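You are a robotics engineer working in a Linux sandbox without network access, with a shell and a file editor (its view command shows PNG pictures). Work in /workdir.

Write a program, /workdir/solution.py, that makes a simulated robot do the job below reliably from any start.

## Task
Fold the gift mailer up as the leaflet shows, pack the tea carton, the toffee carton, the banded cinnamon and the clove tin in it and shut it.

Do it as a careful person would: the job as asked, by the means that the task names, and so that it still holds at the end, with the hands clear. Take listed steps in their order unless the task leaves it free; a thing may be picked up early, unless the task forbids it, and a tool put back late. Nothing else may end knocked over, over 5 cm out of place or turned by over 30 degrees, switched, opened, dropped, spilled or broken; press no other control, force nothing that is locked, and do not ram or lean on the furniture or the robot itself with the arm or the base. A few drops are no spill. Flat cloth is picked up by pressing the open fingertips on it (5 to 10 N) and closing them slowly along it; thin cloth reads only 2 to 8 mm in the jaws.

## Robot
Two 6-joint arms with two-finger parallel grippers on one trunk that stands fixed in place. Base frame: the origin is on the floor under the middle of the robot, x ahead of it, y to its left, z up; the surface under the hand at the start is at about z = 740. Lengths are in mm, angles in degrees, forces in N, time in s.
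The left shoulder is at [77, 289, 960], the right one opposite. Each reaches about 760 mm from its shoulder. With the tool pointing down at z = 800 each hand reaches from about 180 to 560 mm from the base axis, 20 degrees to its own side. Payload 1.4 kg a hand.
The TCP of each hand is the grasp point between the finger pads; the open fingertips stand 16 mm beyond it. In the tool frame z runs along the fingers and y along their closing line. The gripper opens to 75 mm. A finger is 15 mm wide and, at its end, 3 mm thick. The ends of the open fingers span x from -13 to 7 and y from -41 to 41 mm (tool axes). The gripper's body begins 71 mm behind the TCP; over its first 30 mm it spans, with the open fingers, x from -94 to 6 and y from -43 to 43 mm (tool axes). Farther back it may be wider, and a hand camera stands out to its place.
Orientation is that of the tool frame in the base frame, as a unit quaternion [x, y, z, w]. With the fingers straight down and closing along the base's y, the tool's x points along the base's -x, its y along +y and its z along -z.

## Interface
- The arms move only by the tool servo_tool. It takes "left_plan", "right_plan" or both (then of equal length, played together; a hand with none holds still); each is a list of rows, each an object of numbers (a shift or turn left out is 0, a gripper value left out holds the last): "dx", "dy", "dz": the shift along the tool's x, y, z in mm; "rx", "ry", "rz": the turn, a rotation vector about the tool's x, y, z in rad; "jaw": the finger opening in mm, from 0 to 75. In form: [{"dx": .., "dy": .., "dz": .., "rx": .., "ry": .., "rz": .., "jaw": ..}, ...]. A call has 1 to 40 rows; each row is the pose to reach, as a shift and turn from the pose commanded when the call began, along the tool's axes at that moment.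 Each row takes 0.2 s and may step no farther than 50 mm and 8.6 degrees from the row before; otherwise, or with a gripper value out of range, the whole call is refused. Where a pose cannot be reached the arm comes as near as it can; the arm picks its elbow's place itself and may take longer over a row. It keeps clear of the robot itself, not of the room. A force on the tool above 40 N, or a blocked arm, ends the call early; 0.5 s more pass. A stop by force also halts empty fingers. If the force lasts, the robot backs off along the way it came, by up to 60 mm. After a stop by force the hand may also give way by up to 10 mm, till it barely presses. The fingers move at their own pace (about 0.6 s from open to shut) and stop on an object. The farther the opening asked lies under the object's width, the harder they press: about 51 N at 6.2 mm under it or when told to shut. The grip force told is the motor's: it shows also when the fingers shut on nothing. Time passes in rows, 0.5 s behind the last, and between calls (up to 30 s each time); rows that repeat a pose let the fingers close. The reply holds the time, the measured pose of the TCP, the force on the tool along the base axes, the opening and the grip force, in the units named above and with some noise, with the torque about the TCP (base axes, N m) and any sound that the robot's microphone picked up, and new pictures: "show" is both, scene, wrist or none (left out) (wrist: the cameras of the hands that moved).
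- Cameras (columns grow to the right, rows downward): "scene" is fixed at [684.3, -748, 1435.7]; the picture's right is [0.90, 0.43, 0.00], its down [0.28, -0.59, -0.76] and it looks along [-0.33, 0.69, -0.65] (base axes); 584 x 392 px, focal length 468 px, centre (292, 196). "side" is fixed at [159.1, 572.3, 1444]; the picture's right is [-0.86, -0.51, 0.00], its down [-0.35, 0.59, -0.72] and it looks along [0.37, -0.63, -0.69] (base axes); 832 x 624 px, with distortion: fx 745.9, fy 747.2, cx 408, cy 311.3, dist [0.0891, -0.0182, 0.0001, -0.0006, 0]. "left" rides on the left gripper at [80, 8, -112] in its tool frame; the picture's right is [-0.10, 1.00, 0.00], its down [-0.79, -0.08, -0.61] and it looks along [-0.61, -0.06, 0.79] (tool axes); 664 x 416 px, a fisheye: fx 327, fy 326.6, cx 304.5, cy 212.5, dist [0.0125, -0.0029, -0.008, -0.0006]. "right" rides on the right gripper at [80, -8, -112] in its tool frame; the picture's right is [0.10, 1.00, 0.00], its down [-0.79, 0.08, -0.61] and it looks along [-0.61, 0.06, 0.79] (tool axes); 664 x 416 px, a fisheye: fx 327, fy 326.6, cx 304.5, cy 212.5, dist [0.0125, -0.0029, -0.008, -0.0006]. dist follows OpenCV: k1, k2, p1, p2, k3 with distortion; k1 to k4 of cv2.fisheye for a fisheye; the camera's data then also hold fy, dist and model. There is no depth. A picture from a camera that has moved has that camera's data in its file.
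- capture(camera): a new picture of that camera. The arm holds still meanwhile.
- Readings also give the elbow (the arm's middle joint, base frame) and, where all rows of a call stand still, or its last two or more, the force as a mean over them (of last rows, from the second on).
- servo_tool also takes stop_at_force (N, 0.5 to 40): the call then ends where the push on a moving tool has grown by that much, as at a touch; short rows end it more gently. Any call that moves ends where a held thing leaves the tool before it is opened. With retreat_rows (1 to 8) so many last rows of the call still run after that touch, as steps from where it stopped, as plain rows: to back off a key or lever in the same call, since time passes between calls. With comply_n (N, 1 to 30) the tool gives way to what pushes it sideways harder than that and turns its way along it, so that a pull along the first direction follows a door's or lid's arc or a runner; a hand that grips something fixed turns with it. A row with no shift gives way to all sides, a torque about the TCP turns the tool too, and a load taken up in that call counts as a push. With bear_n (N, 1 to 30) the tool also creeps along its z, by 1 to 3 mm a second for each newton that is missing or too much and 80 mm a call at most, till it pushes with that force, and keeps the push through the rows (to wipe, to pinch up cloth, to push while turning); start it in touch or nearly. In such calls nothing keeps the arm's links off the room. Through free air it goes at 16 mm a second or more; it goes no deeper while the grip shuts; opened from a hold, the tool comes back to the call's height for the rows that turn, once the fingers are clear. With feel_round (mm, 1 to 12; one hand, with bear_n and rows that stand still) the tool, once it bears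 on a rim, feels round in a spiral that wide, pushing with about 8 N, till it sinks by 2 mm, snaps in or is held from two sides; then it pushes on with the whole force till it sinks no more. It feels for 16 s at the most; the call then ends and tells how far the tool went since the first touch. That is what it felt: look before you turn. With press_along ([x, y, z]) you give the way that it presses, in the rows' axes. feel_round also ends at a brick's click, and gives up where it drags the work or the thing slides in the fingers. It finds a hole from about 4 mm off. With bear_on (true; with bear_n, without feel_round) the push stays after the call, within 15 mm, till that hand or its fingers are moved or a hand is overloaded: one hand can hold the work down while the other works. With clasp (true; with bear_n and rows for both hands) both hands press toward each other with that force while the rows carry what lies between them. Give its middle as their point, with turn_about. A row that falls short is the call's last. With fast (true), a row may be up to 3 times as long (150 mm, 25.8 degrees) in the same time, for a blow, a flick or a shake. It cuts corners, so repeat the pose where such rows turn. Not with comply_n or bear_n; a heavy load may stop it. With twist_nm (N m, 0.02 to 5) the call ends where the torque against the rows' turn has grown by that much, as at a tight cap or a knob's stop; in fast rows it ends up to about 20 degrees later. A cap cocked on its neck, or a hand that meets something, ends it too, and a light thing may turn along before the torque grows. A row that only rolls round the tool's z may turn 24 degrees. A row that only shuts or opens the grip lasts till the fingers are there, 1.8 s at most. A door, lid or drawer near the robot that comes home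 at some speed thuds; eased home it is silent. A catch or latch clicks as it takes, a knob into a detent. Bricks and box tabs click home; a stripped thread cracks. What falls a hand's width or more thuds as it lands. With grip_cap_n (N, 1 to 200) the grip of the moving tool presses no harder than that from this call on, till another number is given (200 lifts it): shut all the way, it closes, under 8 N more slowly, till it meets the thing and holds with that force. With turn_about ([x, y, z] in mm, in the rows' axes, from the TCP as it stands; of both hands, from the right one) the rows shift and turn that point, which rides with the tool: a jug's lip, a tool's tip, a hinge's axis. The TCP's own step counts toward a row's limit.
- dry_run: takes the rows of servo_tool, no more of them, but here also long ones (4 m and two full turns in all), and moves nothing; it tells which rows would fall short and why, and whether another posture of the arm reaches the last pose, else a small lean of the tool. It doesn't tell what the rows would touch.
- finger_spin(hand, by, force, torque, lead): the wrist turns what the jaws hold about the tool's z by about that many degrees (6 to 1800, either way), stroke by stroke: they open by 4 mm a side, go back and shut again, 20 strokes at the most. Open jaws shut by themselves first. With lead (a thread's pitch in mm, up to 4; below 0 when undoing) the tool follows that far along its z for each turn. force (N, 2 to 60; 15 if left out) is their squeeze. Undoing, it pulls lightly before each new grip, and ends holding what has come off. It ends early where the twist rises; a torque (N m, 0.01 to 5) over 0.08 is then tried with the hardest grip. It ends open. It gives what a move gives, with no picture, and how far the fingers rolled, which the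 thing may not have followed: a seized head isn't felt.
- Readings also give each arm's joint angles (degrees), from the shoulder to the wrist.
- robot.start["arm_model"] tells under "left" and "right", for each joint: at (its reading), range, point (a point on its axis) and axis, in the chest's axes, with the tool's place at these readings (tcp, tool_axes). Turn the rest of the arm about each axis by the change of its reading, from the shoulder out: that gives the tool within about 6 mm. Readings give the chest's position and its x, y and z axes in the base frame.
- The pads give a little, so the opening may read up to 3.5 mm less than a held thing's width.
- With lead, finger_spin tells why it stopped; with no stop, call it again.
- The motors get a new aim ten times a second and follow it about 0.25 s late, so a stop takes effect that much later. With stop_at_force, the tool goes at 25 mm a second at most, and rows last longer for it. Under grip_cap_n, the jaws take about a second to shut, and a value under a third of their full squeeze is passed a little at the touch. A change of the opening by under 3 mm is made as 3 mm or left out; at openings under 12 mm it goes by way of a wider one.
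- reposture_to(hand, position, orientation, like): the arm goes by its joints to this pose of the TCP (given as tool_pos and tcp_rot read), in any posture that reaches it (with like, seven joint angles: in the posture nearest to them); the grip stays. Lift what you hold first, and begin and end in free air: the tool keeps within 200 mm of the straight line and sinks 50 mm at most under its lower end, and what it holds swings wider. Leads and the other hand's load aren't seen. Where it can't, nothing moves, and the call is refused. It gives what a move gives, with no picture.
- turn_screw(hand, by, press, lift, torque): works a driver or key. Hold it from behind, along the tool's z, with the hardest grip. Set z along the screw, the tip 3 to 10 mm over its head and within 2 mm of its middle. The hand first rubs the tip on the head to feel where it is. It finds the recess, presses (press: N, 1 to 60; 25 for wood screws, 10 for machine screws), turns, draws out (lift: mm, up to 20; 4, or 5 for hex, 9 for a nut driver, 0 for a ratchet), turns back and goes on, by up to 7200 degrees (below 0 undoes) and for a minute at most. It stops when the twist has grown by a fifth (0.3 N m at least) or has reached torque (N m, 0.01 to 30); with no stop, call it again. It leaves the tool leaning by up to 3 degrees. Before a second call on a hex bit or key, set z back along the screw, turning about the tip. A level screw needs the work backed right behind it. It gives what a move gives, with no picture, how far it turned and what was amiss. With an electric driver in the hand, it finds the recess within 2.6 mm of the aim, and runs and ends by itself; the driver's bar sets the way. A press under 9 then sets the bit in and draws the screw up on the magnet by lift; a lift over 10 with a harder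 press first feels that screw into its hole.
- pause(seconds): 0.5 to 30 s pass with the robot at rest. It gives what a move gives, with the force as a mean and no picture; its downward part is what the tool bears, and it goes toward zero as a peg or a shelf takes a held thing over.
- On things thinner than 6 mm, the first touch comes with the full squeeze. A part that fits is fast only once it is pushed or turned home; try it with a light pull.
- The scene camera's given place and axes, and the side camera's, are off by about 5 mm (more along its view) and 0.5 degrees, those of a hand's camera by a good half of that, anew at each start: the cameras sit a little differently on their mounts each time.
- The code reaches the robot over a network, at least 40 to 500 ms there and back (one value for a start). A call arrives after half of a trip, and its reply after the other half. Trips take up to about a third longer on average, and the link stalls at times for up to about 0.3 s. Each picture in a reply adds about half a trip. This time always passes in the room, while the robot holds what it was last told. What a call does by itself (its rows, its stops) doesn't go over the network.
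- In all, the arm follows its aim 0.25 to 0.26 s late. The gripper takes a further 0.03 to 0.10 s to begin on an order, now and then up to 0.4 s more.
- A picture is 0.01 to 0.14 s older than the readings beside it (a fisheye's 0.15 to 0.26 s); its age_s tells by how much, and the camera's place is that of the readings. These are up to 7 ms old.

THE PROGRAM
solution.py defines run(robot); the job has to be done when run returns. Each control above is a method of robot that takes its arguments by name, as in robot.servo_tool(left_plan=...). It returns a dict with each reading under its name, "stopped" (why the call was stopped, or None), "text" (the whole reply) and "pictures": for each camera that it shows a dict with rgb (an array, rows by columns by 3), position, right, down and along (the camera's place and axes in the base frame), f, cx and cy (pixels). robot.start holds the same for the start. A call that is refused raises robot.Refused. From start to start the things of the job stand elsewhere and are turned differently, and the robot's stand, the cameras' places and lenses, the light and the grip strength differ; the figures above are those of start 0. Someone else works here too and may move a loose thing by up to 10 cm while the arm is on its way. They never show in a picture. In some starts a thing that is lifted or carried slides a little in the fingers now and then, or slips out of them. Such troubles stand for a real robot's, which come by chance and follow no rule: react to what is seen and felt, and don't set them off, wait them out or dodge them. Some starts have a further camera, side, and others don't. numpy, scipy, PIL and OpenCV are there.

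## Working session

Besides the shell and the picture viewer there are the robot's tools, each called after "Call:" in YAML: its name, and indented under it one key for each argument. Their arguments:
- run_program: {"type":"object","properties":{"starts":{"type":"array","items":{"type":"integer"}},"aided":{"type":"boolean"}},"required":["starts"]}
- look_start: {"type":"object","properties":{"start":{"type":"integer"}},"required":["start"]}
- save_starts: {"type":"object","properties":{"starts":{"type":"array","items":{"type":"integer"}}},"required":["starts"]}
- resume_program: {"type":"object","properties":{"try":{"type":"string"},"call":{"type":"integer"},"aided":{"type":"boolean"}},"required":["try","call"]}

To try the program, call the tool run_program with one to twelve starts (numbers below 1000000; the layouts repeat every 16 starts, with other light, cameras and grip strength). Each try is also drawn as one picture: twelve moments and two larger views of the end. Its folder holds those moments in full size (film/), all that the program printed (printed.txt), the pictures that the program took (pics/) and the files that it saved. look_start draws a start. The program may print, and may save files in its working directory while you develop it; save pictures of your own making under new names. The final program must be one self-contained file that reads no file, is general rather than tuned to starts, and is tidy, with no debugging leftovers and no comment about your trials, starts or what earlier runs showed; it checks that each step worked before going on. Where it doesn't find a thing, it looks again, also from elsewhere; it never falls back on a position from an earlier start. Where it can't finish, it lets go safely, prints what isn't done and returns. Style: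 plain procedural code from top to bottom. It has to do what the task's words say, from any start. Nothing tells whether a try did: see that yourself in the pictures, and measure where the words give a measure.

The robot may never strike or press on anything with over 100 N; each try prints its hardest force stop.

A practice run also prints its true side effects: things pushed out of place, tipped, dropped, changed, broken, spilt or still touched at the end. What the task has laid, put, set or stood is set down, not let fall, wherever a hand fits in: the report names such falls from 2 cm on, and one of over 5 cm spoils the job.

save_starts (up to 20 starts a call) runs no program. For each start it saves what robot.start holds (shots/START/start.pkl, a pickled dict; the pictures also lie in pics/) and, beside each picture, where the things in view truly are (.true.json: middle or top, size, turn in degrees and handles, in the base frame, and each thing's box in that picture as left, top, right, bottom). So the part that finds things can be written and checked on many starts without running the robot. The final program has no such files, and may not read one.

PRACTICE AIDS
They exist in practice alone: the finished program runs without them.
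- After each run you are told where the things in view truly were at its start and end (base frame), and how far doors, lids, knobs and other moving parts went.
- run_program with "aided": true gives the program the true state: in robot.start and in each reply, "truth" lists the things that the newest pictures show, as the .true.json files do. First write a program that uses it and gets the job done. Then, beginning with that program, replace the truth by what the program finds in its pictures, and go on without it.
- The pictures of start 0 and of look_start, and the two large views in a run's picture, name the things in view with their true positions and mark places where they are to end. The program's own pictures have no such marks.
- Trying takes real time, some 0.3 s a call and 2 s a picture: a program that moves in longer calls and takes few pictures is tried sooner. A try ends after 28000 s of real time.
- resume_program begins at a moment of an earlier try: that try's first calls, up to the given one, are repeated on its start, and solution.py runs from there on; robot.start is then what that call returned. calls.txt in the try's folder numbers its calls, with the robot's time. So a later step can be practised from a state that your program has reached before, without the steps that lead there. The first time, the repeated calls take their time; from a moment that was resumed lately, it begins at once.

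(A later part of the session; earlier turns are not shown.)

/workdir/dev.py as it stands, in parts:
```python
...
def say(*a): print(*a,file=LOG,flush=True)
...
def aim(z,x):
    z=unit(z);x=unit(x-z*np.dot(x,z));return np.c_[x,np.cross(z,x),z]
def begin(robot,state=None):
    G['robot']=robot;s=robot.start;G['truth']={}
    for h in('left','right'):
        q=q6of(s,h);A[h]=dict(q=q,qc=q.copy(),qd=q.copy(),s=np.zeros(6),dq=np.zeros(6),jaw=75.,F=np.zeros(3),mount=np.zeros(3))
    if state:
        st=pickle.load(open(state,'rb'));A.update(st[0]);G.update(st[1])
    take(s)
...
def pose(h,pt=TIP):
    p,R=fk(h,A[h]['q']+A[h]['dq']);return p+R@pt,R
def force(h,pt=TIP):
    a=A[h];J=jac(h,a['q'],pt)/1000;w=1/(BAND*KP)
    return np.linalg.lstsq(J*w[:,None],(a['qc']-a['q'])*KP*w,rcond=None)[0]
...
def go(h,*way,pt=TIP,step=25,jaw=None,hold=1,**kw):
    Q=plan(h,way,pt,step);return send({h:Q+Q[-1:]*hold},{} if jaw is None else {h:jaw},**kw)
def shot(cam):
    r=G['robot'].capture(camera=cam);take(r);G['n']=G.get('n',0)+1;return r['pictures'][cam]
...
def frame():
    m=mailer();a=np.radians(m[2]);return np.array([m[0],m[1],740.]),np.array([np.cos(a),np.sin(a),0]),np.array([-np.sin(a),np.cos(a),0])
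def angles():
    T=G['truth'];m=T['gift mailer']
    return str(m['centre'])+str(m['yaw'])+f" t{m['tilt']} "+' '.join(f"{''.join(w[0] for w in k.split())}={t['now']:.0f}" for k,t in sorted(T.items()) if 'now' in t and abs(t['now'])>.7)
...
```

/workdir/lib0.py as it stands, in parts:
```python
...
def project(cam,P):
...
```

```bash
cd /workdir && ls && cat dev.py
```

```text
__pycache__
dev.py
kin.py
last.sh
lib0.py
pics
runs
s0.pkl
shots
show.py
solution.py
start0
import numpy as np, pickle, cv2, time
from kin import *
from lib0 import project, moved, fitcam, samples, outline, world
from scipy.spatial.transform import Slerp
np.set_printoptions(precision=1,suppress=True,linewidth=200)
KP=np.radians([80,80,80,10,10,10.])
BAND=np.array([.3,.85,.5,.55,.35,.45])
TIP=np.array([-1.5,0,16.])
Z=np.array([0,0,1.])
A={};G={}
LOG=open('log.txt','w')
def say(*a): print(*a,file=LOG,flush=True)
def unit(v): v=np.asarray(v,float);return v/np.linalg.norm(v)
def aim(z,x):
    z=unit(z);x=unit(x-z*np.dot(x,z));return np.c_[x,np.cross(z,x),z]
def begin(robot,state=None):
    G['robot']=robot;s=robot.start;G['truth']={}
    for h in('left','right'):
        q=q6of(s,h);A[h]=dict(q=q,qc=q.copy(),qd=q.copy(),s=np.zeros(6),dq=np.zeros(6),jaw=75.,F=np.zeros(3),mount=np.zeros(3))
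    if state:
        st=pickle.load(open(state,'rb'));A.update(st[0]);G.update(st[1])
    take(s)
def save(name):
    pickle.dump((A,{k:v for k,v in G.items() if k not in('robot','r')}),open(name+'.pkl','wb'));say('SAVED',name,G.get('n'))
def take(r):
    G['r']=r
    for t in r.get('truth',[]):G['truth'][t['name'].replace('gift mailer ','')]=t
    if 'left_tool_pos' in r:
        for h in A:
            a=A[h];q=q6of(r,h);p,R,ps,ax=fk(h,q,True)
            a['q']=q
def jac(h,q,pt):
    p,R,ps,ax=fk(h,q,True);return np.cross(ax,p+R@pt-ps)
def pose(h,pt=TIP):
    p,R=fk(h,A[h]['q']+A[h]['dq']);return p+R@pt,R
def force(h,pt=TIP):
    a=A[h];J=jac(h,a['q'],pt)/1000;w=1/(BAND*KP)
    return np.linalg.lstsq(J*w[:,None],(a['qc']-a['q'])*KP*w,rcond=None)[0]
def send(qs,jaws={},**kw):
    n=max(map(len,qs.values()))
    for i in range(0,n,40):
        plans={}
        for h,Q in qs.items():
            Q=(list(Q)+[Q[-1]]*n)[i:min(n,i+40)];p0,R0=fk(h,A[h]['qc']);rows=[]
            for q in Q:
                p,R=fk(h,q);rows.append(dict(zip(('dx','dy','dz','rx','ry','rz'),map(float,np.r_[R0.T@(p-p0),Rot.from_matrix(R0.T@R).as_rotvec()]))))
                if h in jaws:rows[-1]['jaw']=float(jaws[h]);A[h]['jaw']=jaws[h]
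            plans[h+'_plan']=rows;A[h]['qc']=Q[-1]
        r=G['robot'].servo_tool(**plans,**kw);take(r);G['n']=G.get('n',0)+1
        if r['stopped'] or 'short' in r['text']:
            say('STOP',r['stopped'],r['text'][-300:])
            for h in qs:A[h]['qc']=A[h]['q'].copy()
            break
    return r
def plan(h,way,pt=TIP,step=25):
    a=A[h];out=[]
    for w in way:
        p1,R1=np.asarray(w[0],float),w[1];F1=np.asarray(w[2],float) if len(w)>2 else np.zeros(3)
        p0,R0=fk(h,a['qd']+a['dq']);p0=p0+R0@pt;F0=a['F'];rv=Rot.from_matrix(R0.T@R1).as_rotvec()
        n=int(max(np.linalg.norm(p1-p0)/step,np.degrees(np.linalg.norm(rv))/5,np.linalg.norm(F1-F0)/2))+1
        for t in np.arange(1,n+1)/n:
            R=R0@Rot.from_rotvec(rv*t).as_matrix();q,mg=ik(h,p0+(p1-p0)*t-R@pt,R);q=q-a['dq']
            if mg<1:raise Exception(f'unreachable {h} {p1} {q} {mg}')
            a['s']=np.clip(a['s']+(q-a['qd'])/.1,-1,1);a['qd']=q;a['F']=F0+(F1-F0)*t
            out.append(np.clip(q+a['s']*BAND+jac(h,q,pt)@a['F']/1000/KP,LO+.5,HI-.5))
    return out
def go(h,*way,pt=TIP,step=25,jaw=None,hold=1,**kw):
    Q=plan(h,way,pt,step);return send({h:Q+Q[-1:]*hold},{} if jaw is None else {h:jaw},**kw)
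def shot(cam):
    r=G['robot'].capture(camera=cam);take(r);G['n']=G.get('n',0)+1;return r['pictures'][cam]
def mailer():
    t=G['truth']['gift mailer'];return np.array([*t['centre'][:2],t['yaw']+90.])
def frame():
    m=mailer();a=np.radians(m[2]);return np.array([m[0],m[1],740.]),np.array([np.cos(a),np.sin(a),0]),np.array([-np.sin(a),np.cos(a),0])
def angles():
    T=G['truth'];m=T['gift mailer']
    return str(m['centre'])+str(m['yaw'])+f" t{m['tilt']} "+' '.join(f"{''.join(w[0] for w in k.split())}={t['now']:.0f}" for k,t in sorted(T.items()) if 'now' in t and abs(t['now'])>.7)
HALF=[(286.3,0),(286.3,66),(283.5,77),(275,85),(264,87.8),(229.5,87.8),(229.5,92),(222.5,95),(204,146),(171,146),(152,135.4),(135,120.3),(124.4,104.4),(120,94),(117,101),(115.6,128),(102,152),(62,152),(58.2,152),(58.2,166),(54,166),(51,233.7),(-51,233.7),(-54,166),(-58.2,166),(-58.2,152),(-62,152),(-102,152),(-115.6,128),(-117,101),(-119.2,100),(-119.2,10),(-116,9),(-110,0)]
def calib(h,sel=None):
    cam=shot(h);m=mailer();P,T=samples(outline(HALF));N=np.c_[T[:,1],-T[:,0]]
    if sel is not None:k=sel(P);P,N=P[k],N[k]
    Pw=world(P,m,742.8);Nw=world(P+N,m,742.8)-Pw
    x,n,e=fitcam(cam,Pw,Nw);p,R=fk(h,A[h]['q']);dR=Rot.from_rotvec(x[3:]).as_matrix()
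    pt=dR@(p-cam['position'])+cam['position']+x[:3]+dR@R@A[h]['mount']
    A[h]['dq']=ik(h,pt,dR@R)[0]-A[h]['q'];say('calib',h,n,round(e,2),pt-p,A[h]['dq'])
from scipy.ndimage import map_coordinates
from scipy.optimize import least_squares
def apex(rgb,uv):
    c=np.int32(uv);g=rgb[c[1]-24:c[1]+26,c[0]-24:c[0]+25].max(2).astype(float)
    dark=np.percentile(g[-8:],20);light=np.percentile(g[:12],50)
    a=np.clip((light-g)/(light-dark+1e-6)*1.6-.3,0,1)
    n,lab=cv2.connectedComponents((a>.5).astype(np.uint8));k=np.bincount(lab[-1],minlength=n)[1:].argmax()+1
    a*=cv2.dilate((lab==k).astype(np.uint8),np.ones((3,3)));w=a.sum(1)
    y=np.interp(30,np.cumsum(w)+1e-6*np.arange(len(w)),np.arange(len(w))+.5)
    wt=np.clip(y-(np.arange(len(w))-.5),0,1)[:,None]*a
    yy,xx=np.indices(a.shape)
    return np.array([(wt*xx).sum(),(wt*yy).sum()])/wt.sum()+c-24
def mount(h,cam,r):
    p=np.array(r[h+'_tool_pos']);R=Rot.from_quat(r[h+'_tcp_rot']).as_matrix()
    T=np.array([[5.,-38.9,15],[5,38.9,15]]);uv=np.array([apex(cam['rgb'],project(cam,p+R@t)) for t in T])
    s=least_squares(lambda d:np.r_[(project(cam,p+(T+d)@R.T)-uv).ravel(),d/20],np.zeros(3))
    return s.x,uv,s.fun[:4]
```

```bash
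cd /workdir && cat kin.py lib0.py solution.py show.py last.sh
```

```text
import numpy as np
from scipy.spatial.transform import Rotation as Rot
PT=np.array([[60,-300,960],[80,-300,960],[80,-300,1224],[325,-300,1284],[325,-300,1210],[325,-300,1174.]])
AX=np.array([[0,0,1],[0,1,0],[0,1,0],[0,1,0],[-1,0,0],[0,0,-1.]])
REF=np.array([0,0,90,90,90,0.]);TCP0=np.array([281,-300,1043.7]);R0=np.diag([-1,1,-1.])
LO=np.array([-148,-88,2,-88,2,-118.]);HI=np.array([173,118,175,88,178,118.])
M=np.diag([1,-1,1.])
def rot(a,deg):
    t=np.radians(deg);K=np.array([[0,-a[2],a[1]],[a[2],0,-a[0]],[-a[1],a[0],0]]);return np.eye(3)+np.sin(t)*K+(1-np.cos(t))*K@K
def fk(h,q,full=False):
    R=np.eye(3);t=np.zeros(3);ps=[];axs=[]
    for p,a,d in zip(PT,AX,np.asarray(q)-REF):
        ps.append(R@p+t);axs.append(R@a);Q=rot(a,d);t=t+R@(p-Q@p);R=R@Q
    p,R,ps,axs=R@TCP0+t,R@R0,np.array(ps),np.array(axs)
    if h=='left':p,R,ps,axs=M@p,M@R@M,ps@M,-axs@M
    return (p,R,ps,axs) if full else (p,R)
def ik(h,p,R):
    if h=='left':p,R=M@p,M@R@M
    w=p-166.3*R[:,2]-44*R[:,0]-PT[0]
    q1=np.arctan2(w[1],w[0]);c,s=np.cos(q1),np.sin(q1);B=np.array([[c,s,0],[-s,c,0],[0,0,1]]);T=B@R;z=T[:,2]
    pitch=np.arctan2(-z[0],-z[2])
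    q5=90-np.degrees(np.arcsin(np.clip(z[1],-1,1)))
    A=rot(AX[1],np.degrees(pitch))@rot(AX[4],q5-90);D=A.T@T@R0
    q6=-np.degrees(np.arctan2(D[1,0],D[0,0]))
    r=np.hypot(w[0],w[1])-20+74*np.sin(pitch);zz=w[2]+74*np.cos(pitch)
    L=np.hypot(r,zz);a,b=264,np.hypot(245,60)
    ce=(L*L-a*a-b*b)/(2*a*b)
    e=np.arccos(np.clip(ce,-1,1));q2=np.arctan2(r,zz)-np.arctan2(b*np.sin(e),a+b*np.cos(e))
    q3=np.degrees(e+np.arctan2(60,245));q2=np.degrees(q2)
    q=np.array([np.degrees(q1),q2,q3,np.degrees(pitch)+180-q2-q3,q5,q6])
    return q,min((q-LO).min(),(HI-q).min(),(a+b-L))
def q6of(r,h):return np.delete(np.array(r[h+'_joint angles']),2)
import numpy as np,cv2
def project(cam,P):
    P=np.asarray(P,float);d=P-np.asarray(cam['position'])
    x=d@np.asarray(cam['right']);y=d@np.asarray(cam['down']);z=d@np.asarray(cam['along'])
    fx=cam['f'];fy=cam.get('fy',fx);m=cam.get('model')
    if m=='fisheye':
        r=np.hypot(x,y)+1e-9;t=np.arctan2(r,z);k=cam['dist']
        td=t*(1+k[0]*t**2+k[1]*t**4+k[2]*t**6+k[3]*t**8)
        u,v=x/r*td,y/r*td
    else:
        u,v=x/z,y/z
        if m:
            k1,k2,p1,p2,k3=cam['dist'];r2=u*u+v*v;g=1+k1*r2+k2*r2**2+k3*r2**3
            u,v=u*g+2*p1*u*v+p2*(r2+2*u*u),v*g+p1*(r2+2*v*v)+2*p2*u*v
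    return np.stack([cam['cx']+fx*u,cam['cy']+fy*v],-1)
from scipy.spatial.transform import Rotation as Rot
from scipy.optimize import least_squares
from scipy.ndimage import map_coordinates, gaussian_filter, distance_transform_edt
HALF=[(285.5,0),(285.5,66),(282.5,77),(274.5,85),(263.5,88),(229.5,88),(229.5,92),(223,95),(203,146),(172,146),(152,135),(135,118),(124,103),(120,94),(117.5,101),(116,128),(102,150),(60,150),(57,150),(57,166),(54,166),(50,235),
(-50,235),(-54,166),(-57,166),(-57,150),(-60,150),(-102,150),(-116,128),(-117.5,101),(-119.5,100),(-119.5,10),(-116,9),(-110,0)]
def outline(half=HALF):
    return np.array(half+[(u,-v) for u,v in half[-2:0:-1]],float)
def samples(poly,step=4):
    P=[];T=[]
    for a,b in zip(poly,np.roll(poly,-1,0)):
        L=np.linalg.norm(b-a);n=int(L//step)
        for t in (np.arange(n)+.5)/max(n,1): P.append(a+(b-a)*t);T.append((b-a)/L)
    return np.array(P),np.array(T)
def moved(cam,x):
    c=dict(cam);R=Rot.from_rotvec(x[3:6])
    c['position']=np.asarray(cam['position'])+x[:3]
    for k in('right','down','along'):c[k]=R.apply(cam[k])
    return c
def fitcam(cam,Pw,Nw,ranges=(40,25,15,8,5,3,3)):
    rgb=gaussian_filter(cam['rgb'].astype(float),(.7,.7,0))
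    f=(rgb[...,0]-rgb[...,1])/(rgb.sum(2)+20)
    x=np.zeros(6);H,W=f.shape
    for rg in ranges:
        c=moved(cam,x);uv=project(c,Pw);n=project(c,Pw+Nw)-uv;n/=np.linalg.norm(n,axis=1)[:,None]
        s=np.arange(-rg-2,rg+2.01,.5);q=uv[:,None]+n[:,None]*s[None,:,None]
        v=map_coordinates(f,[q[...,1],q[...,0]],order=1,cval=np.nan)
        g=np.nan_to_num(v[:,:-8]-v[:,8:]);ok0=np.nan_to_num(v[:,:-8])>0.03
        ok1=np.nan_to_num(v[:,8:])<-0.04
        g=g*ok0*ok1
        i=g.argmax(1);ok=(g.max(1)>.1)&(i>0)&(i<g.shape[1]-1)
        d=np.nan_to_num(v[:,:-2]-v[:,2:]).clip(0)**2
        w=np.abs(s[1:-1][None]-s[4:-4][i][:,None])<=2.5
        off=(d*w*s[1:-1]).sum(1)/((d*w).sum(1)+1e-12)
        tgt=uv+n*off[:,None]
        fun=lambda x:np.r_[((project(moved(cam,x),Pw[ok])-tgt[ok])*n[ok]).sum(1),x[:3]/30,x[3:]/.1]
        r=least_squares(fun,x,loss='cauchy',f_scale=max(.5,rg/6),x_scale=[1,1,1,.003,.003,.003]);x=r.x
    return x,ok.sum(),np.median(np.abs(r.fun))
def world(P2,m,z):
    a=np.radians(m[2]);R=np.array([[np.cos(a),-np.sin(a)],[np.sin(a),np.cos(a)]])
    q=P2@R.T+m[:2];return np.concatenate([q,np.full(q.shape[:-1]+(1,),z)],-1)
import sys; sys.path.insert(0,'/workdir')
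from dev import *
def D(out,a):return out*np.cos(np.radians(a))+Z*np.sin(np.radians(a))
def lift(name,hinge,out,L,RR,pt,fn,angs):
    def rep(tag):
        p=pose('right',pt)[0]-hinge;f=force('right',pt);say(tag,np.array([p@out,p[2]]),np.array([f@out,f[2]]),angles(),[G['truth'][n]['now'] for n in name])
    e=hinge+out*L
    go('right',(e+10*out+30*Z,RR),pt=pt,jaw=75,hold=3)
    go('right',(e+10*out+1*Z,RR),(e+10*out+1*Z,RR,-1*Z),step=10,pt=pt);rep('dn')
    go('right',(e+1*Z,RR,-3*Z-3*out),(e+1*Z,RR,-3*Z-fn*out),step=3,pt=pt);rep('in')
    for a in angs:
        d=D(out,a)
        go('right',(hinge+L*d+Z,RR,-d*fn),step=3,pt=pt);rep(a)
        if (pose('right',pt)[0]-hinge)@d<L-15:break
    p=pose('right',pt)[0]
    go('right',(p,RR),(p+out*25,RR),pt=pt);rep('rel')
    return rep
def run(robot):
    begin(robot,'/workdir/s0.pkl');o,u,v=frame()
    RL=aim(-Z-.6*v-.1*u,v)
    go('left',(o+30*u+40*v+30*Z,RL),(o+0*u+80*v+30*Z,RL),(o+0*u+80*v+3*Z,RL),(o+0*u+80*v+3*Z,RL,-15*Z))
    RR=aim(-Z+.18*v+.1*u,-u)
    sg=-np.sign(RR[:,1]@v);pt=np.array([-1.5,sg*37.5,16])
    hinge=o-100*v-85*u;out=-v
    rep=lift(['right front ear'],hinge,out,52,RR,pt,4,(5,10,20,30,40,50,60))
    for i in range(2):go('right',(pose('right',pt)[0],RR),pt=pt,hold=20);rep('wait')
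    for top in(70,90,110,130,150):
        go('right',(hinge+65*out+15*Z,RR),pt=pt)
        for a in range(top-40,top+1,10):
            d=D(out,a);go('right',(hinge+38*d+3*out+(3*Z if a>90 else 0),RR),pt=pt,step=8);rep(a)
        go('right',(hinge+40*out+30*Z,RR),pt=pt,step=10);rep('REL')
        go('right',(hinge+40*out+30*Z,RR),pt=pt,hold=30);rep('wait')
    shot('right');shot('left');shot('scene');shot('side')
import sys,glob,cv2,numpy as np
# usage: show.py RUN(or -1) cols name...   names: pics ids or film ids (f03)
d=sorted(glob.glob('/workdir/runs/*'))[int(sys.argv[1])] if sys.argv[1][0]=='-' else glob.glob(f'/workdir/runs/{sys.argv[1]}*')[0]
cols=int(sys.argv[2]);fs=[]
allp=sorted(glob.glob(d+'/pics/*.png'))
for n in sys.argv[3:]:
    if n[0]=='f':fs+=sorted(glob.glob(d+f'/film/{n[1:]}*.png'))
    elif n[0]=='L':fs+=allp[-int(n[1:]):]
    elif n[0]=='D':fs+=sorted(glob.glob(d+f'/{n[1:]}*.jpg'))
    else:fs+=sorted(glob.glob(d+f'/pics/{n}*.png'))
W=min(664,1992//cols);H=W*416//664;ims=[]
for f in fs:
    im=cv2.imread(f);k=min(W/im.shape[1],H/im.shape[0]);im=cv2.resize(im,None,fx=k,fy=k,interpolation=cv2.INTER_AREA);im=(255*(im/255.)**.8).astype(np.uint8)
    c=np.zeros((H,W,3),np.uint8);c[:im.shape[0],:im.shape[1]]=im[:H,:W];cv2.putText(c,f.split('/')[-1][:-4],(3,14),0,.5,(0,255,255),1);ims.append(c)
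while len(ims)%cols:ims.append(ims[0]*0)
cv2.imwrite('/tmp/g.png',np.vstack([np.hstack(ims[i:i+cols]) for i in range(0,len(ims),cols)]))
d=$(ls -d /workdir/runs/* | tail -1); echo $d; cat $d/log.txt | cut -c1-220 | tail -${1:-80}
```

View /workdir/start0/pics/000_side.png

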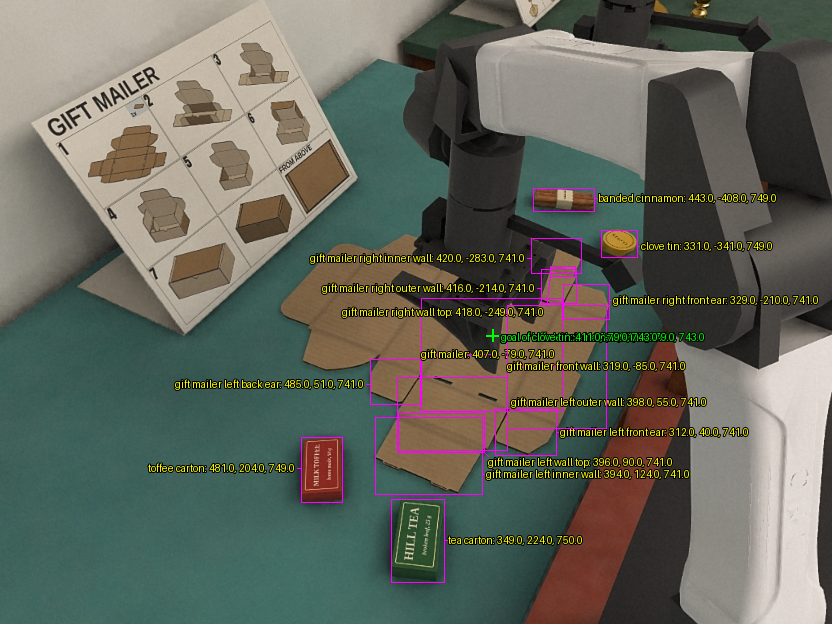

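```bash
cd /workdir && python3 -c "
import json,glob
names=set()
for s in range(16):
    for f in glob.glob(f'shots/{s}/pics/*.true.json'):
        d=json.load(open(f))
        d=d if isinstance(d,list) else d.get('things',d)
        for t in d: names.add(t['name'])
print(names)
d=json.load(open('shots/0/pics/000_side.true.json'));print(json.dumps(d)[:1800])
"; ls shots/1/pics; ls runs; ls runs/010_start0
```

```text
{'gift mailer right wall top', 'gift mailer left inner wall', 'gift mailer back wall', 'banded cinnamon', 'gift mailer', 'gift mailer right lid wing', 'gift mailer lid', 'gift mailer right back ear', 'gift mailer front wall', 'clove tin', 'toffee carton', 'gift mailer tuck flap', 'gift mailer right inner wall', 'gift mailer left outer wall', 'gift mailer left lid wing', 'gift mailer inside', 'gift mailer left back ear', 'gift mailer right outer wall', 'tea carton', 'gift mailer right front ear', 'gift mailer left front ear', 'gift mailer left wall top'}
{"time_s": 0.0, "things": [{"name": "gift mailer", "centre": [407.0, -79.0, 741.0], "size": [206.0, 113.0, 3.0], "yaw": -86.0, "tilt": 0, "foot_top_z": [740.0, 743.0], "box": [421, 298, 562, 411]}, {"name": "tea carton", "centre": [349.0, 224.0, 750.0], "size": [75.0, 45.0, 20.0], "yaw": -67.0, "tilt": 0, "foot_top_z": [740.0, 760.0], "box": [391, 499, 444, 582]}, {"name": "gift mailer inside", "top": [411.0, -79.0, 743.0], "size": [162.0, 86.0], "yaw": -86.0}, {"name": "toffee carton", "centre": [481.0, 204.0, 749.0], "size": [70.0, 42.0, 18.0], "yaw": -55.0, "tilt": 0, "foot_top_z": [740.0, 758.0], "box": [301, 437, 342, 502]}, {"name": "banded cinnamon", "centre": [443.0, -408.0, 749.0], "size": [90.0, 28.0, 19.0], "yaw": 21.0, "tilt": 0, "foot_top_z": [740.0, 759.0], "box": [533, 188, 594, 211]}, {"name":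 "clove tin", "centre": [331.0, -341.0, 749.0], "size": [48.0, 48.0, 19.0], "yaw": -28.0, "tilt": 0, "foot_top_z": [740.0, 759.0], "box": [601, 230, 637, 257]}, {"name": "gift mailer left front ear", "centre": [312.0, 40.0, 741.0], "handles": [[315.0, 59.0, 741.0]], "moves": "turns", "axis": [1.0, 0.06, 0.0], "pivot": [312.0, 15.0, 741.0], "now": -0.0, "shut_open": [90.0, 0.0], "box": [495, 408, 556, 455]}, {"name": "gift mailer left wall top", "centre": [396.0, 90.0, 741.0], "moves": "turns", "axis": [1.0, 0.06, 0.0], "pivot": [396.0, 87.0, 741.0], "now": 0.0, "shut_open": [90.0, 0.0], "box": [398, 413, 484, 452]}, {"name": "gift mailer left inner wall", "centre": [394.0, 124.0, 741.0], "handles": [[392.0, 148.0, 741.0]], "moves": "turns", "axis": [1.0, 0.06, 0.0], "pivot": [396.0, 93.0, 741.0], "now": 0.0, "shut_open": [90.0, 0.0], "box": [375, 417, 482, 494]}, {"name": "gift mailer left outer wall", "centre": [398.0, 55.0, 741.0], "moves": "turns", "axis": [1.0, 
000_left.json
000_left.png
000_left.true.json
000_right.json
000_right.png
000_right.true.json
000_scene.json
000_scene.png
000_scene.true.json
000_side.json
000_side.png
000_side.true.json
002_start0
003_start0
004_start0
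005_start0
006_start0
007_start0
008_start0
009_start0
010_start0
calls.txt
film
film.png
log.txt
pics
printed.txt
solution.py
```

```bash
cd /workdir && cat > /tmp/top.py <<'E'
import pickle,json,glob,numpy as np,cv2,sys
sys.path.insert(0,'/workdir')
from lib0 import *
ims=[]
for s in range(16):
    st=pickle.load(open(f'shots/{s}/start.pkl','rb'))
    X,Y=np.meshgrid(np.arange(1000,0,-3.),np.arange(700,-700,-3.),indexing='ij')
    P=np.stack([X,Y,0*X+741],-1)
    acc=np.zeros(X.shape+(3,),np.uint8);best=np.zeros(X.shape)-1
    for c in('scene','side','left','right'):
        if c not in st['pictures']:continue
        cam=st['pictures'][c];uv=project(cam,P).astype(np.float32)
        im=cv2.remap(cam['rgb'],uv[...,0],uv[...,1],cv2.INTER_LINEAR)
        d=P-np.array(cam['position']);ok=(d@np.array(cam['along'])>0.3*np.linalg.norm(d,axis=-1))&(im.max(2)>0)
        f=im.astype(float);sat=(f.max(2)-f.min(2))/(f.max(2)+15)
        sc=np.where(ok,(sat>.2)*1.+(.2 if c in('scene','side') else 0)+.01*(c=='side'),-1)
        k=sc>best;acc[k]=im[k];best[k]=sc[k]
    im=(255*(acc[...,::-1]/255.)**.7).astype(np.uint8).copy()
    for y in(300,-300):cv2.circle(im,(int((700-y)/3),int(940/3)),int(530/3),(0,255,255),1)
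    cv2.circle(im,(int(700/3),int((1000-370)/3)),3,(0,0,255),-1)
    cv2.putText(im,str(s),(5,20),0,.7,(0,255,255),2);ims.append(im)
cv2.imwrite('/tmp/g.png',np.vstack([np.hstack(ims[i:i+4]) for i in range(0,16,4)]))
E
python3 /tmp/top.py
```

```text
(no output)
```

View /tmp/g.png

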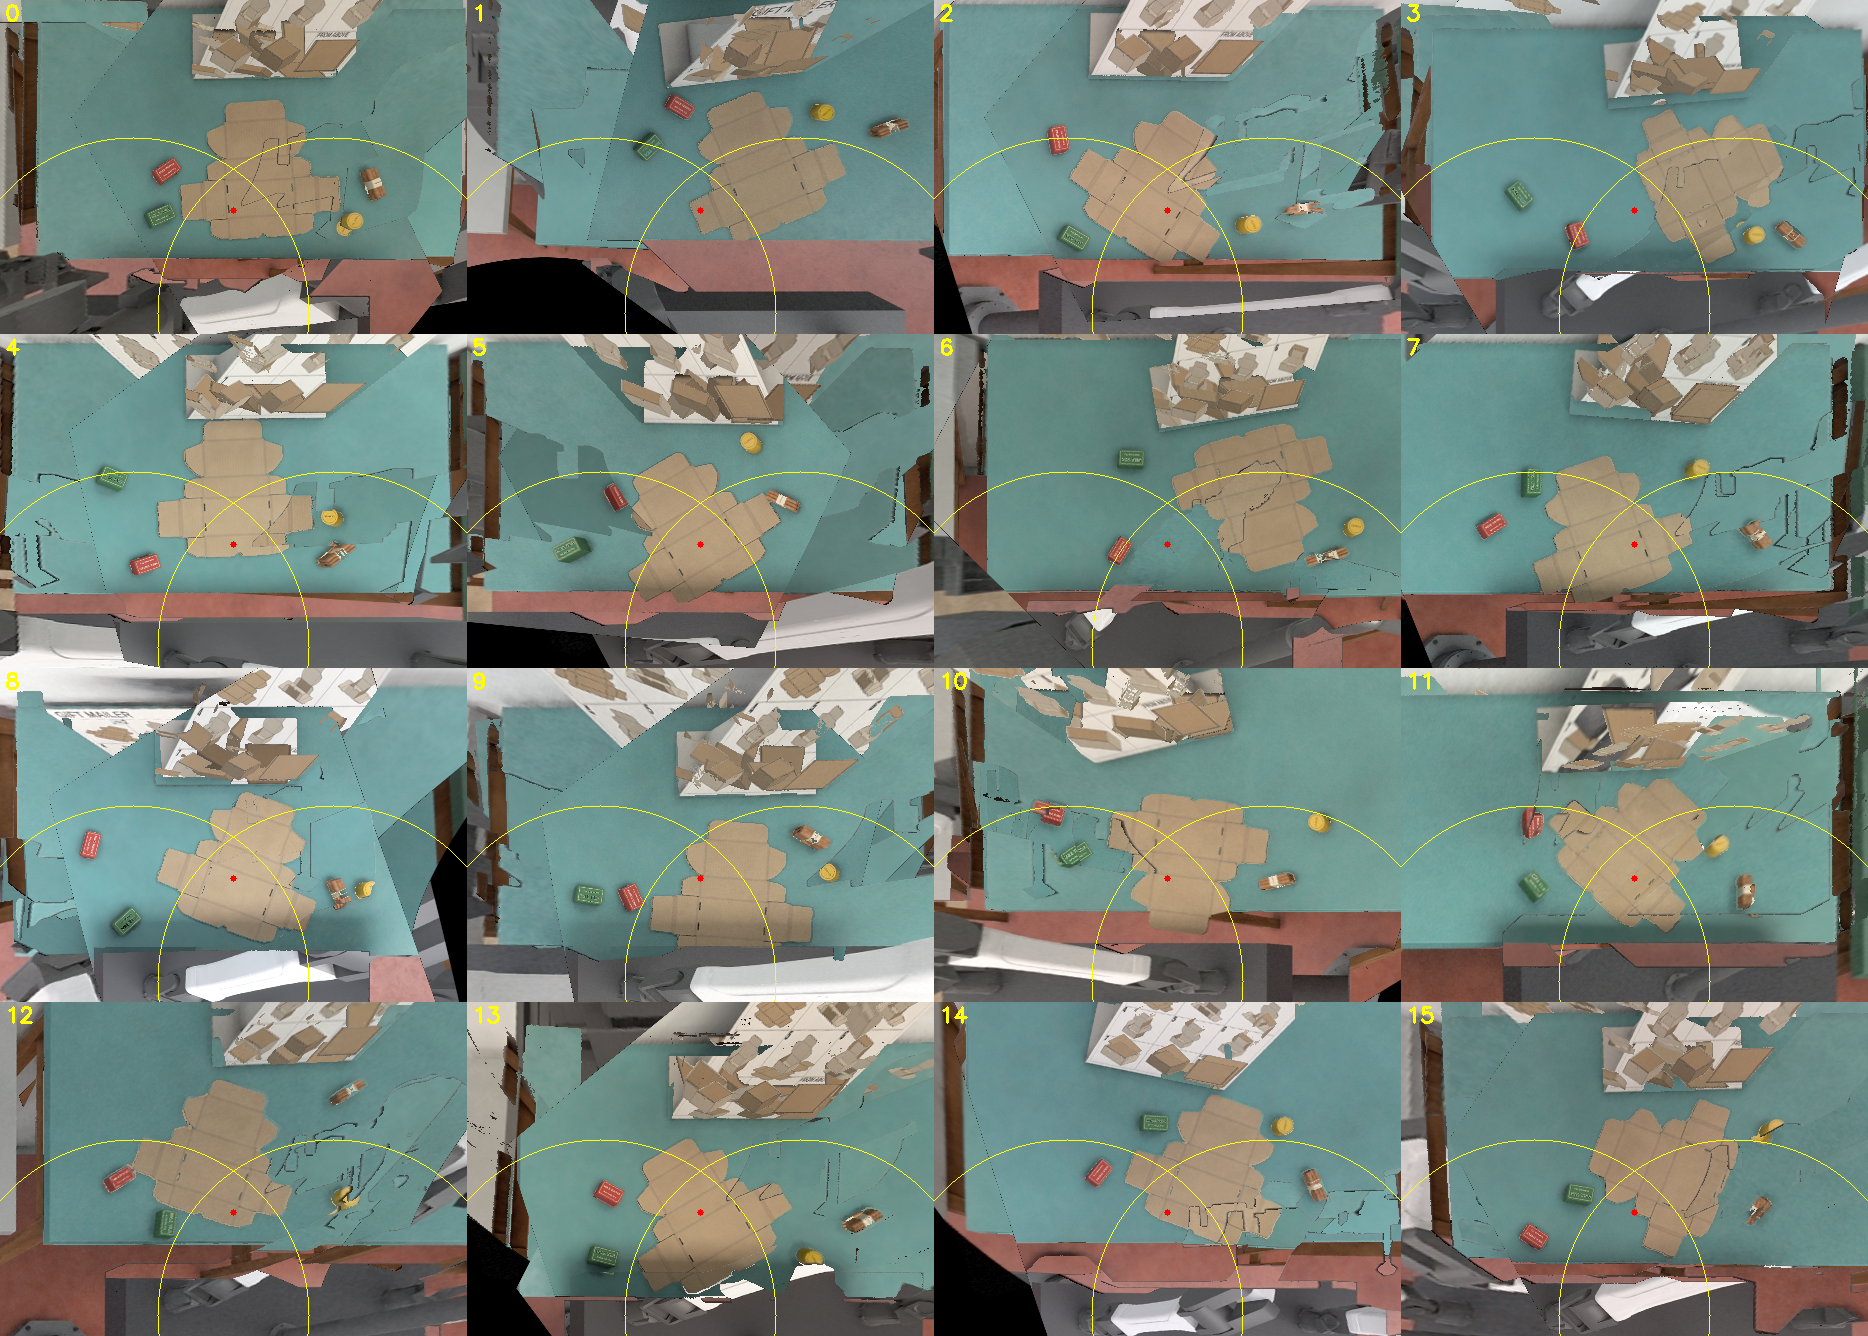

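```bash
cd /workdir
cat > solution.py <<'E'
import sys; sys.path.insert(0,'/workdir')
from dev import *
def D(out,a):return out*np.cos(np.radians(a))+Z*np.sin(np.radians(a))
def lift(h,name,hinge,out,L,tilt,fn,angs,xs,lean=0):
    RR=aim(-Z-np.tan(np.radians(tilt))*out+lean*xs,xs)
    sg=-np.sign(RR[:,1]@out);pt=np.array([-1.5,-sg*37.5,16])*[1,-1,1]
    pt=np.array([-1.5,sg*37.5,16])*[1,-1,1] if False else np.array([-1.5,-sg*37.5,16])
    def rep(tag):
        p=pose(h,pt)[0]-hinge;f=force(h,pt);say(tag,np.array([p@out,p[2]]),np.array([f@out,f[2]]),angles(),[G['truth'][n]['now'] for n in name])
    e=hinge+out*L
    say('---',name,tilt,fn,pt)
    go(h,(e+10*out+30*Z,RR),pt=pt,jaw=75,hold=3)
    go(h,(e+10*out+1*Z,RR),(e+10*out+1*Z,RR,-1*Z),step=10,pt=pt);rep('dn')
    go(h,(e+1*Z,RR,-2*Z-2*out),(e+1*Z,RR,-2*Z-fn*out),step=3,pt=pt);rep('in')
    for a in angs:
        d=D(out,a)
        go(h,(hinge+L*d+Z,RR,-d*fn),step=3,pt=pt);rep(a)
        if (pose(h,pt)[0]-hinge)@d<L-10:break
    p=pose(h,pt)[0]
    go(h,(p,RR),(e+out*25+(p[2]-738)*Z,RR),pt=pt);rep('rel')
def run(robot):
    begin(robot,'/workdir/s0.pkl');o,u,v=frame()
    RL=aim(-Z-.6*v-.1*u,v)
    go('left',(o+30*u+40*v+30*Z,RL),(o+0*u+80*v+30*Z,RL),(o+0*u+80*v+3*Z,RL),(o+0*u+80*v+3*Z,RL,-15*Z))
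    say(pose('right'))
    for tilt,fn in((10,3),(10,6)):
        lift('right',['front wall'],o-56.5*u-70*v,-u,62.8,tilt,fn,(3,6,10,15,20,30),-v)
    shot('right')
    for tilt,fn in((10,3),(10,6)):
        lift('right',['right outer wall','right wall top','right inner wall'],o-103.2*v,-v,130.5,tilt,fn,(1.5,3,5,8,12,16),-u)
    shot('right');shot('scene')
E
```

```text
(no output)
```

Call:
resume_program:
  try: "006_start0"
  call: 13
  aided: true

```text
start 0: the program ran to its end; ended at 71 s after 25 calls; force stops 0; side effects: gift is still touched; picture: runs/011_start0/film.png
truly, at the start (base frame, mm): gift mailer middle [407.0, -79.0, 741.0], turned -86.0 degrees; tea carton middle [349.0, 224.0, 750.0], turned -67.0 degrees; gift mailer inside top [411.0, -79.0, 743.0], turned -86.0 degrees; toffee carton middle [481.0, 204.0, 749.0], turned -55.0 degrees; banded cinnamon middle [443.0, -408.0, 749.0], turned 21.0 degrees; clove tin middle [331.0, -341.0, 749.0], turned -28.0 degrees; gift mailer left front ear middle [312.0, 40.0, 741.0], turned to -0.0 degrees (shut 90.0, open 0.0); gift mailer left wall top middle [396.0, 90.0, 741.0], turned to 0.0 degrees (shut 90.0, open 0.0); gift mailer left inner wall middle [394.0, 124.0, 741.0], turned to 0.0 degrees (shut 90.0, open 0.0); gift mailer left outer wall middle [398.0, 55.0, 741.0], turned to -0.0 degrees (shut 90.0, open 0.0); gift mailer right front ear middle [329.0, -210.0, 741.0], turned to -0.0 degrees (shut 90.0, open 0.0); gift mailer left back ear middle [485.0, 51.0, 741.0], turned to 0.0 degrees (shut 90.0, open 0.0); gift mailer right outer wall middle [416.0, -214.0, 741.0], turned to -0.0 degrees (shut 90.0, open 0.0); gift mailer right wall top middle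 [418.0, -249.0, 741.0], turned to 0.0 degrees (shut 90.0, open 0.0); gift mailer right inner wall middle [420.0, -283.0, 741.0], turned to 0.0 degrees (shut 90.0, open 0.0); gift mailer front wall middle [319.0, -85.0, 741.0], turned to 0.0 degrees (shut 90.0, open 0.0)
truly, at the end (base frame, mm): gift mailer middle [411.0, -79.0, 741.0], turned -84.0 degrees; tea carton middle [349.0, 224.0, 750.0], turned -67.0 degrees; gift mailer inside top [415.0, -78.0, 743.0], turned -84.0 degrees; toffee carton middle [481.0, 204.0, 749.0], turned -55.0 degrees; banded cinnamon middle [443.0, -408.0, 749.0], turned 21.0 degrees; clove tin middle [331.0, -341.0, 749.0], turned -28.0 degrees; gift mailer right inner wall middle [433.0, -282.0, 742.0], turned to 0.0 degrees (shut 90.0, open 0.0); gift mailer right wall top middle [429.0, -248.0, 742.0], turned to -0.1 degrees (shut 90.0, open 0.0); gift mailer left outer wall middle [397.0, 56.0, 742.0], turned to 0.0 degrees (shut 90.0, open 0.0); gift mailer right outer wall middle [426.0, -213.0, 742.0], turned to 0.0 degrees (shut 90.0, open 0.0); gift mailer left wall top middle [393.0, 90.0, 742.0], turned to -0.0 degrees (shut 90.0, open 0.0); gift mailer left back ear middle [484.0, 55.0, 742.0], turned to 0.0 degrees (shut 90.0, open 0.0); gift mailer left front ear middle [311.0, 36.0, 742.0], turned to 0.0 degrees (shut 90.0, open 0.0); gift mailer right front ear middle [338.0, -212.0, 742.0], turned to 0.0 degrees (shut 90.0, open 0.0); gift mailer back wall middle [499.0, -69.0, 741.0], turned to 0.0 degrees (shut 90.0, open 0.0); gift mailer left inner wall middle [389.0, 124.0, 742.0], turned to -0.0 degrees (shut 90.0, open 0.0)
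truly, parts that move: gift mailer left front ear turns from 90 (shut) to 0 (open) degrees: -0 at the start, -0 to -0 on the way, 0 at the end; gift mailer left wall top turns from 90 (shut) to 0 (open) degrees: 0 at the start, 0 to 0 on the way, -0 at the end; gift mailer left inner wall turns from 90 (shut) to 0 (open) degrees: 0 at the start, 0 to 0 on the way, -0 at the end; gift mailer left outer wall turns from 90 (shut) to 0 (open) degrees: -0 at the start, -0 to -0 on the way, 0 at the end; gift mailer right front ear turns from 90 (shut) to 0 (open) degrees: -0 at the start, -0 to -0 on the way, 0 at the end; gift mailer left back ear turns from 90 (shut) to 0 (open) degrees: 0 at the start, 0 to 0 on the way, 0 at the end; gift mailer right outer wall turns from 90 (shut) to 0 (open) degrees: -0 at the start, -0 to 0.1 on the way, 0 at the end; gift mailer right wall top turns from 90 (shut) to 0 (open) degrees: 0 at the start, -0.1 to 0 on the way, -0.1 at the end
```

```bash
cd /workdir && sh last.sh
```

```text
/workdir/runs/011_start0
(array([ 278.4, -128.2,  768.7]), array([[ 0.1, -1. ,  0.2],
       [-1. , -0.1,  0.2],
       [-0.2, -0.2, -1. ]]))
--- ['front wall'] 10 3 [-1.5 37.5 16. ]
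dn [75.6 -1.1] [-0.6 -2.9] [406.0, -79.0, 741.0]-86.0 t0  [0.0]
in [62.1 -1. ] [-2.3 -0.3] [406.0, -79.0, 741.0]-86.0 t0  [0.1]
3 [60.8  2.4] [-2.1  4.6] [407.0, -79.0, 741.0]-86.0 t0 fw=2 [2.3]
6 [50.9  9.1] [-0.9  3.7] [407.0, -79.0, 741.0]-86.0 t0 fw=1 [1.0]
rel [88.1 10.6] [-0.1  1.3] [407.0, -79.0, 741.0]-86.0 t0 fw=1 [1.0]
--- ['front wall'] 10 6 [-1.5 37.5 16. ]
dn [74.1 -0.9] [-0.3 -4.7] [407.0, -79.0, 741.0]-86.0 t0 fw=1 [1.0]
in [56.3  0.1] [-4.4 -0.5] [409.0, -79.0, 741.0]-85.0 t0  [0.4]
3 [26.8 12.4] [-1.5  1.9] [411.0, -79.0, 741.0]-84.0 t0 fw=1 [0.9]
rel [88.2 15.1] [-0.6 -1.4] [411.0, -79.0, 741.0]-84.0 t0 fw=1 [0.9]
--- ['right outer wall', 'right wall top', 'right inner wall'] 10 3 [ -1.5 -37.5  16. ]
dn [141.6   0.1] [-0.3 -5. ] [411.0, -79.0, 741.0]-84.0 t0 fw=1 [0.1, 0.0, -0.0]
in [120.4   0.2] [-1.7 -1.3] [411.0, -79.0, 741.0]-84.0 t0 fw=1 [-0.0, -0.0, 0.0]
1.5 [116.9   2.1] [-1.   3.5] [411.0, -79.0, 741.0]-84.0 t0 fw=1 [-0.0, -0.0, 0.0]
rel [153.5   5.3] [0.7 0. ] [411.0, -79.0, 741.0]-84.0 t0 fw=1 [-0.0, -0.0, 0.0]
--- ['right outer wall', 'right wall top', 'right inner wall'] 10 6 [ -1.5 -37.5  16. ]
dn [137.8  -0.5] [ 0.3 -3.4] [411.0, -79.0, 741.0]-84.0 t0 fw=1 [0.0, -0.0, 0.0]
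in [100.4   0.4] [-1. -1.] [411.0, -79.0, 741.0]-84.0 t0 fw=1 [0.0, -0.1, 0.0]
1.5 [99.1  2.4] [-0.4  3.6] [411.0, -79.0, 741.0]-84.0 t0 fw=1 [0.0, -0.1, 0.0]
rel [153.1   3.8] [0.6 0.3] [411.0, -79.0, 741.0]-84.0 t0 fw=1 [0.0, -0.1, 0.0]
```

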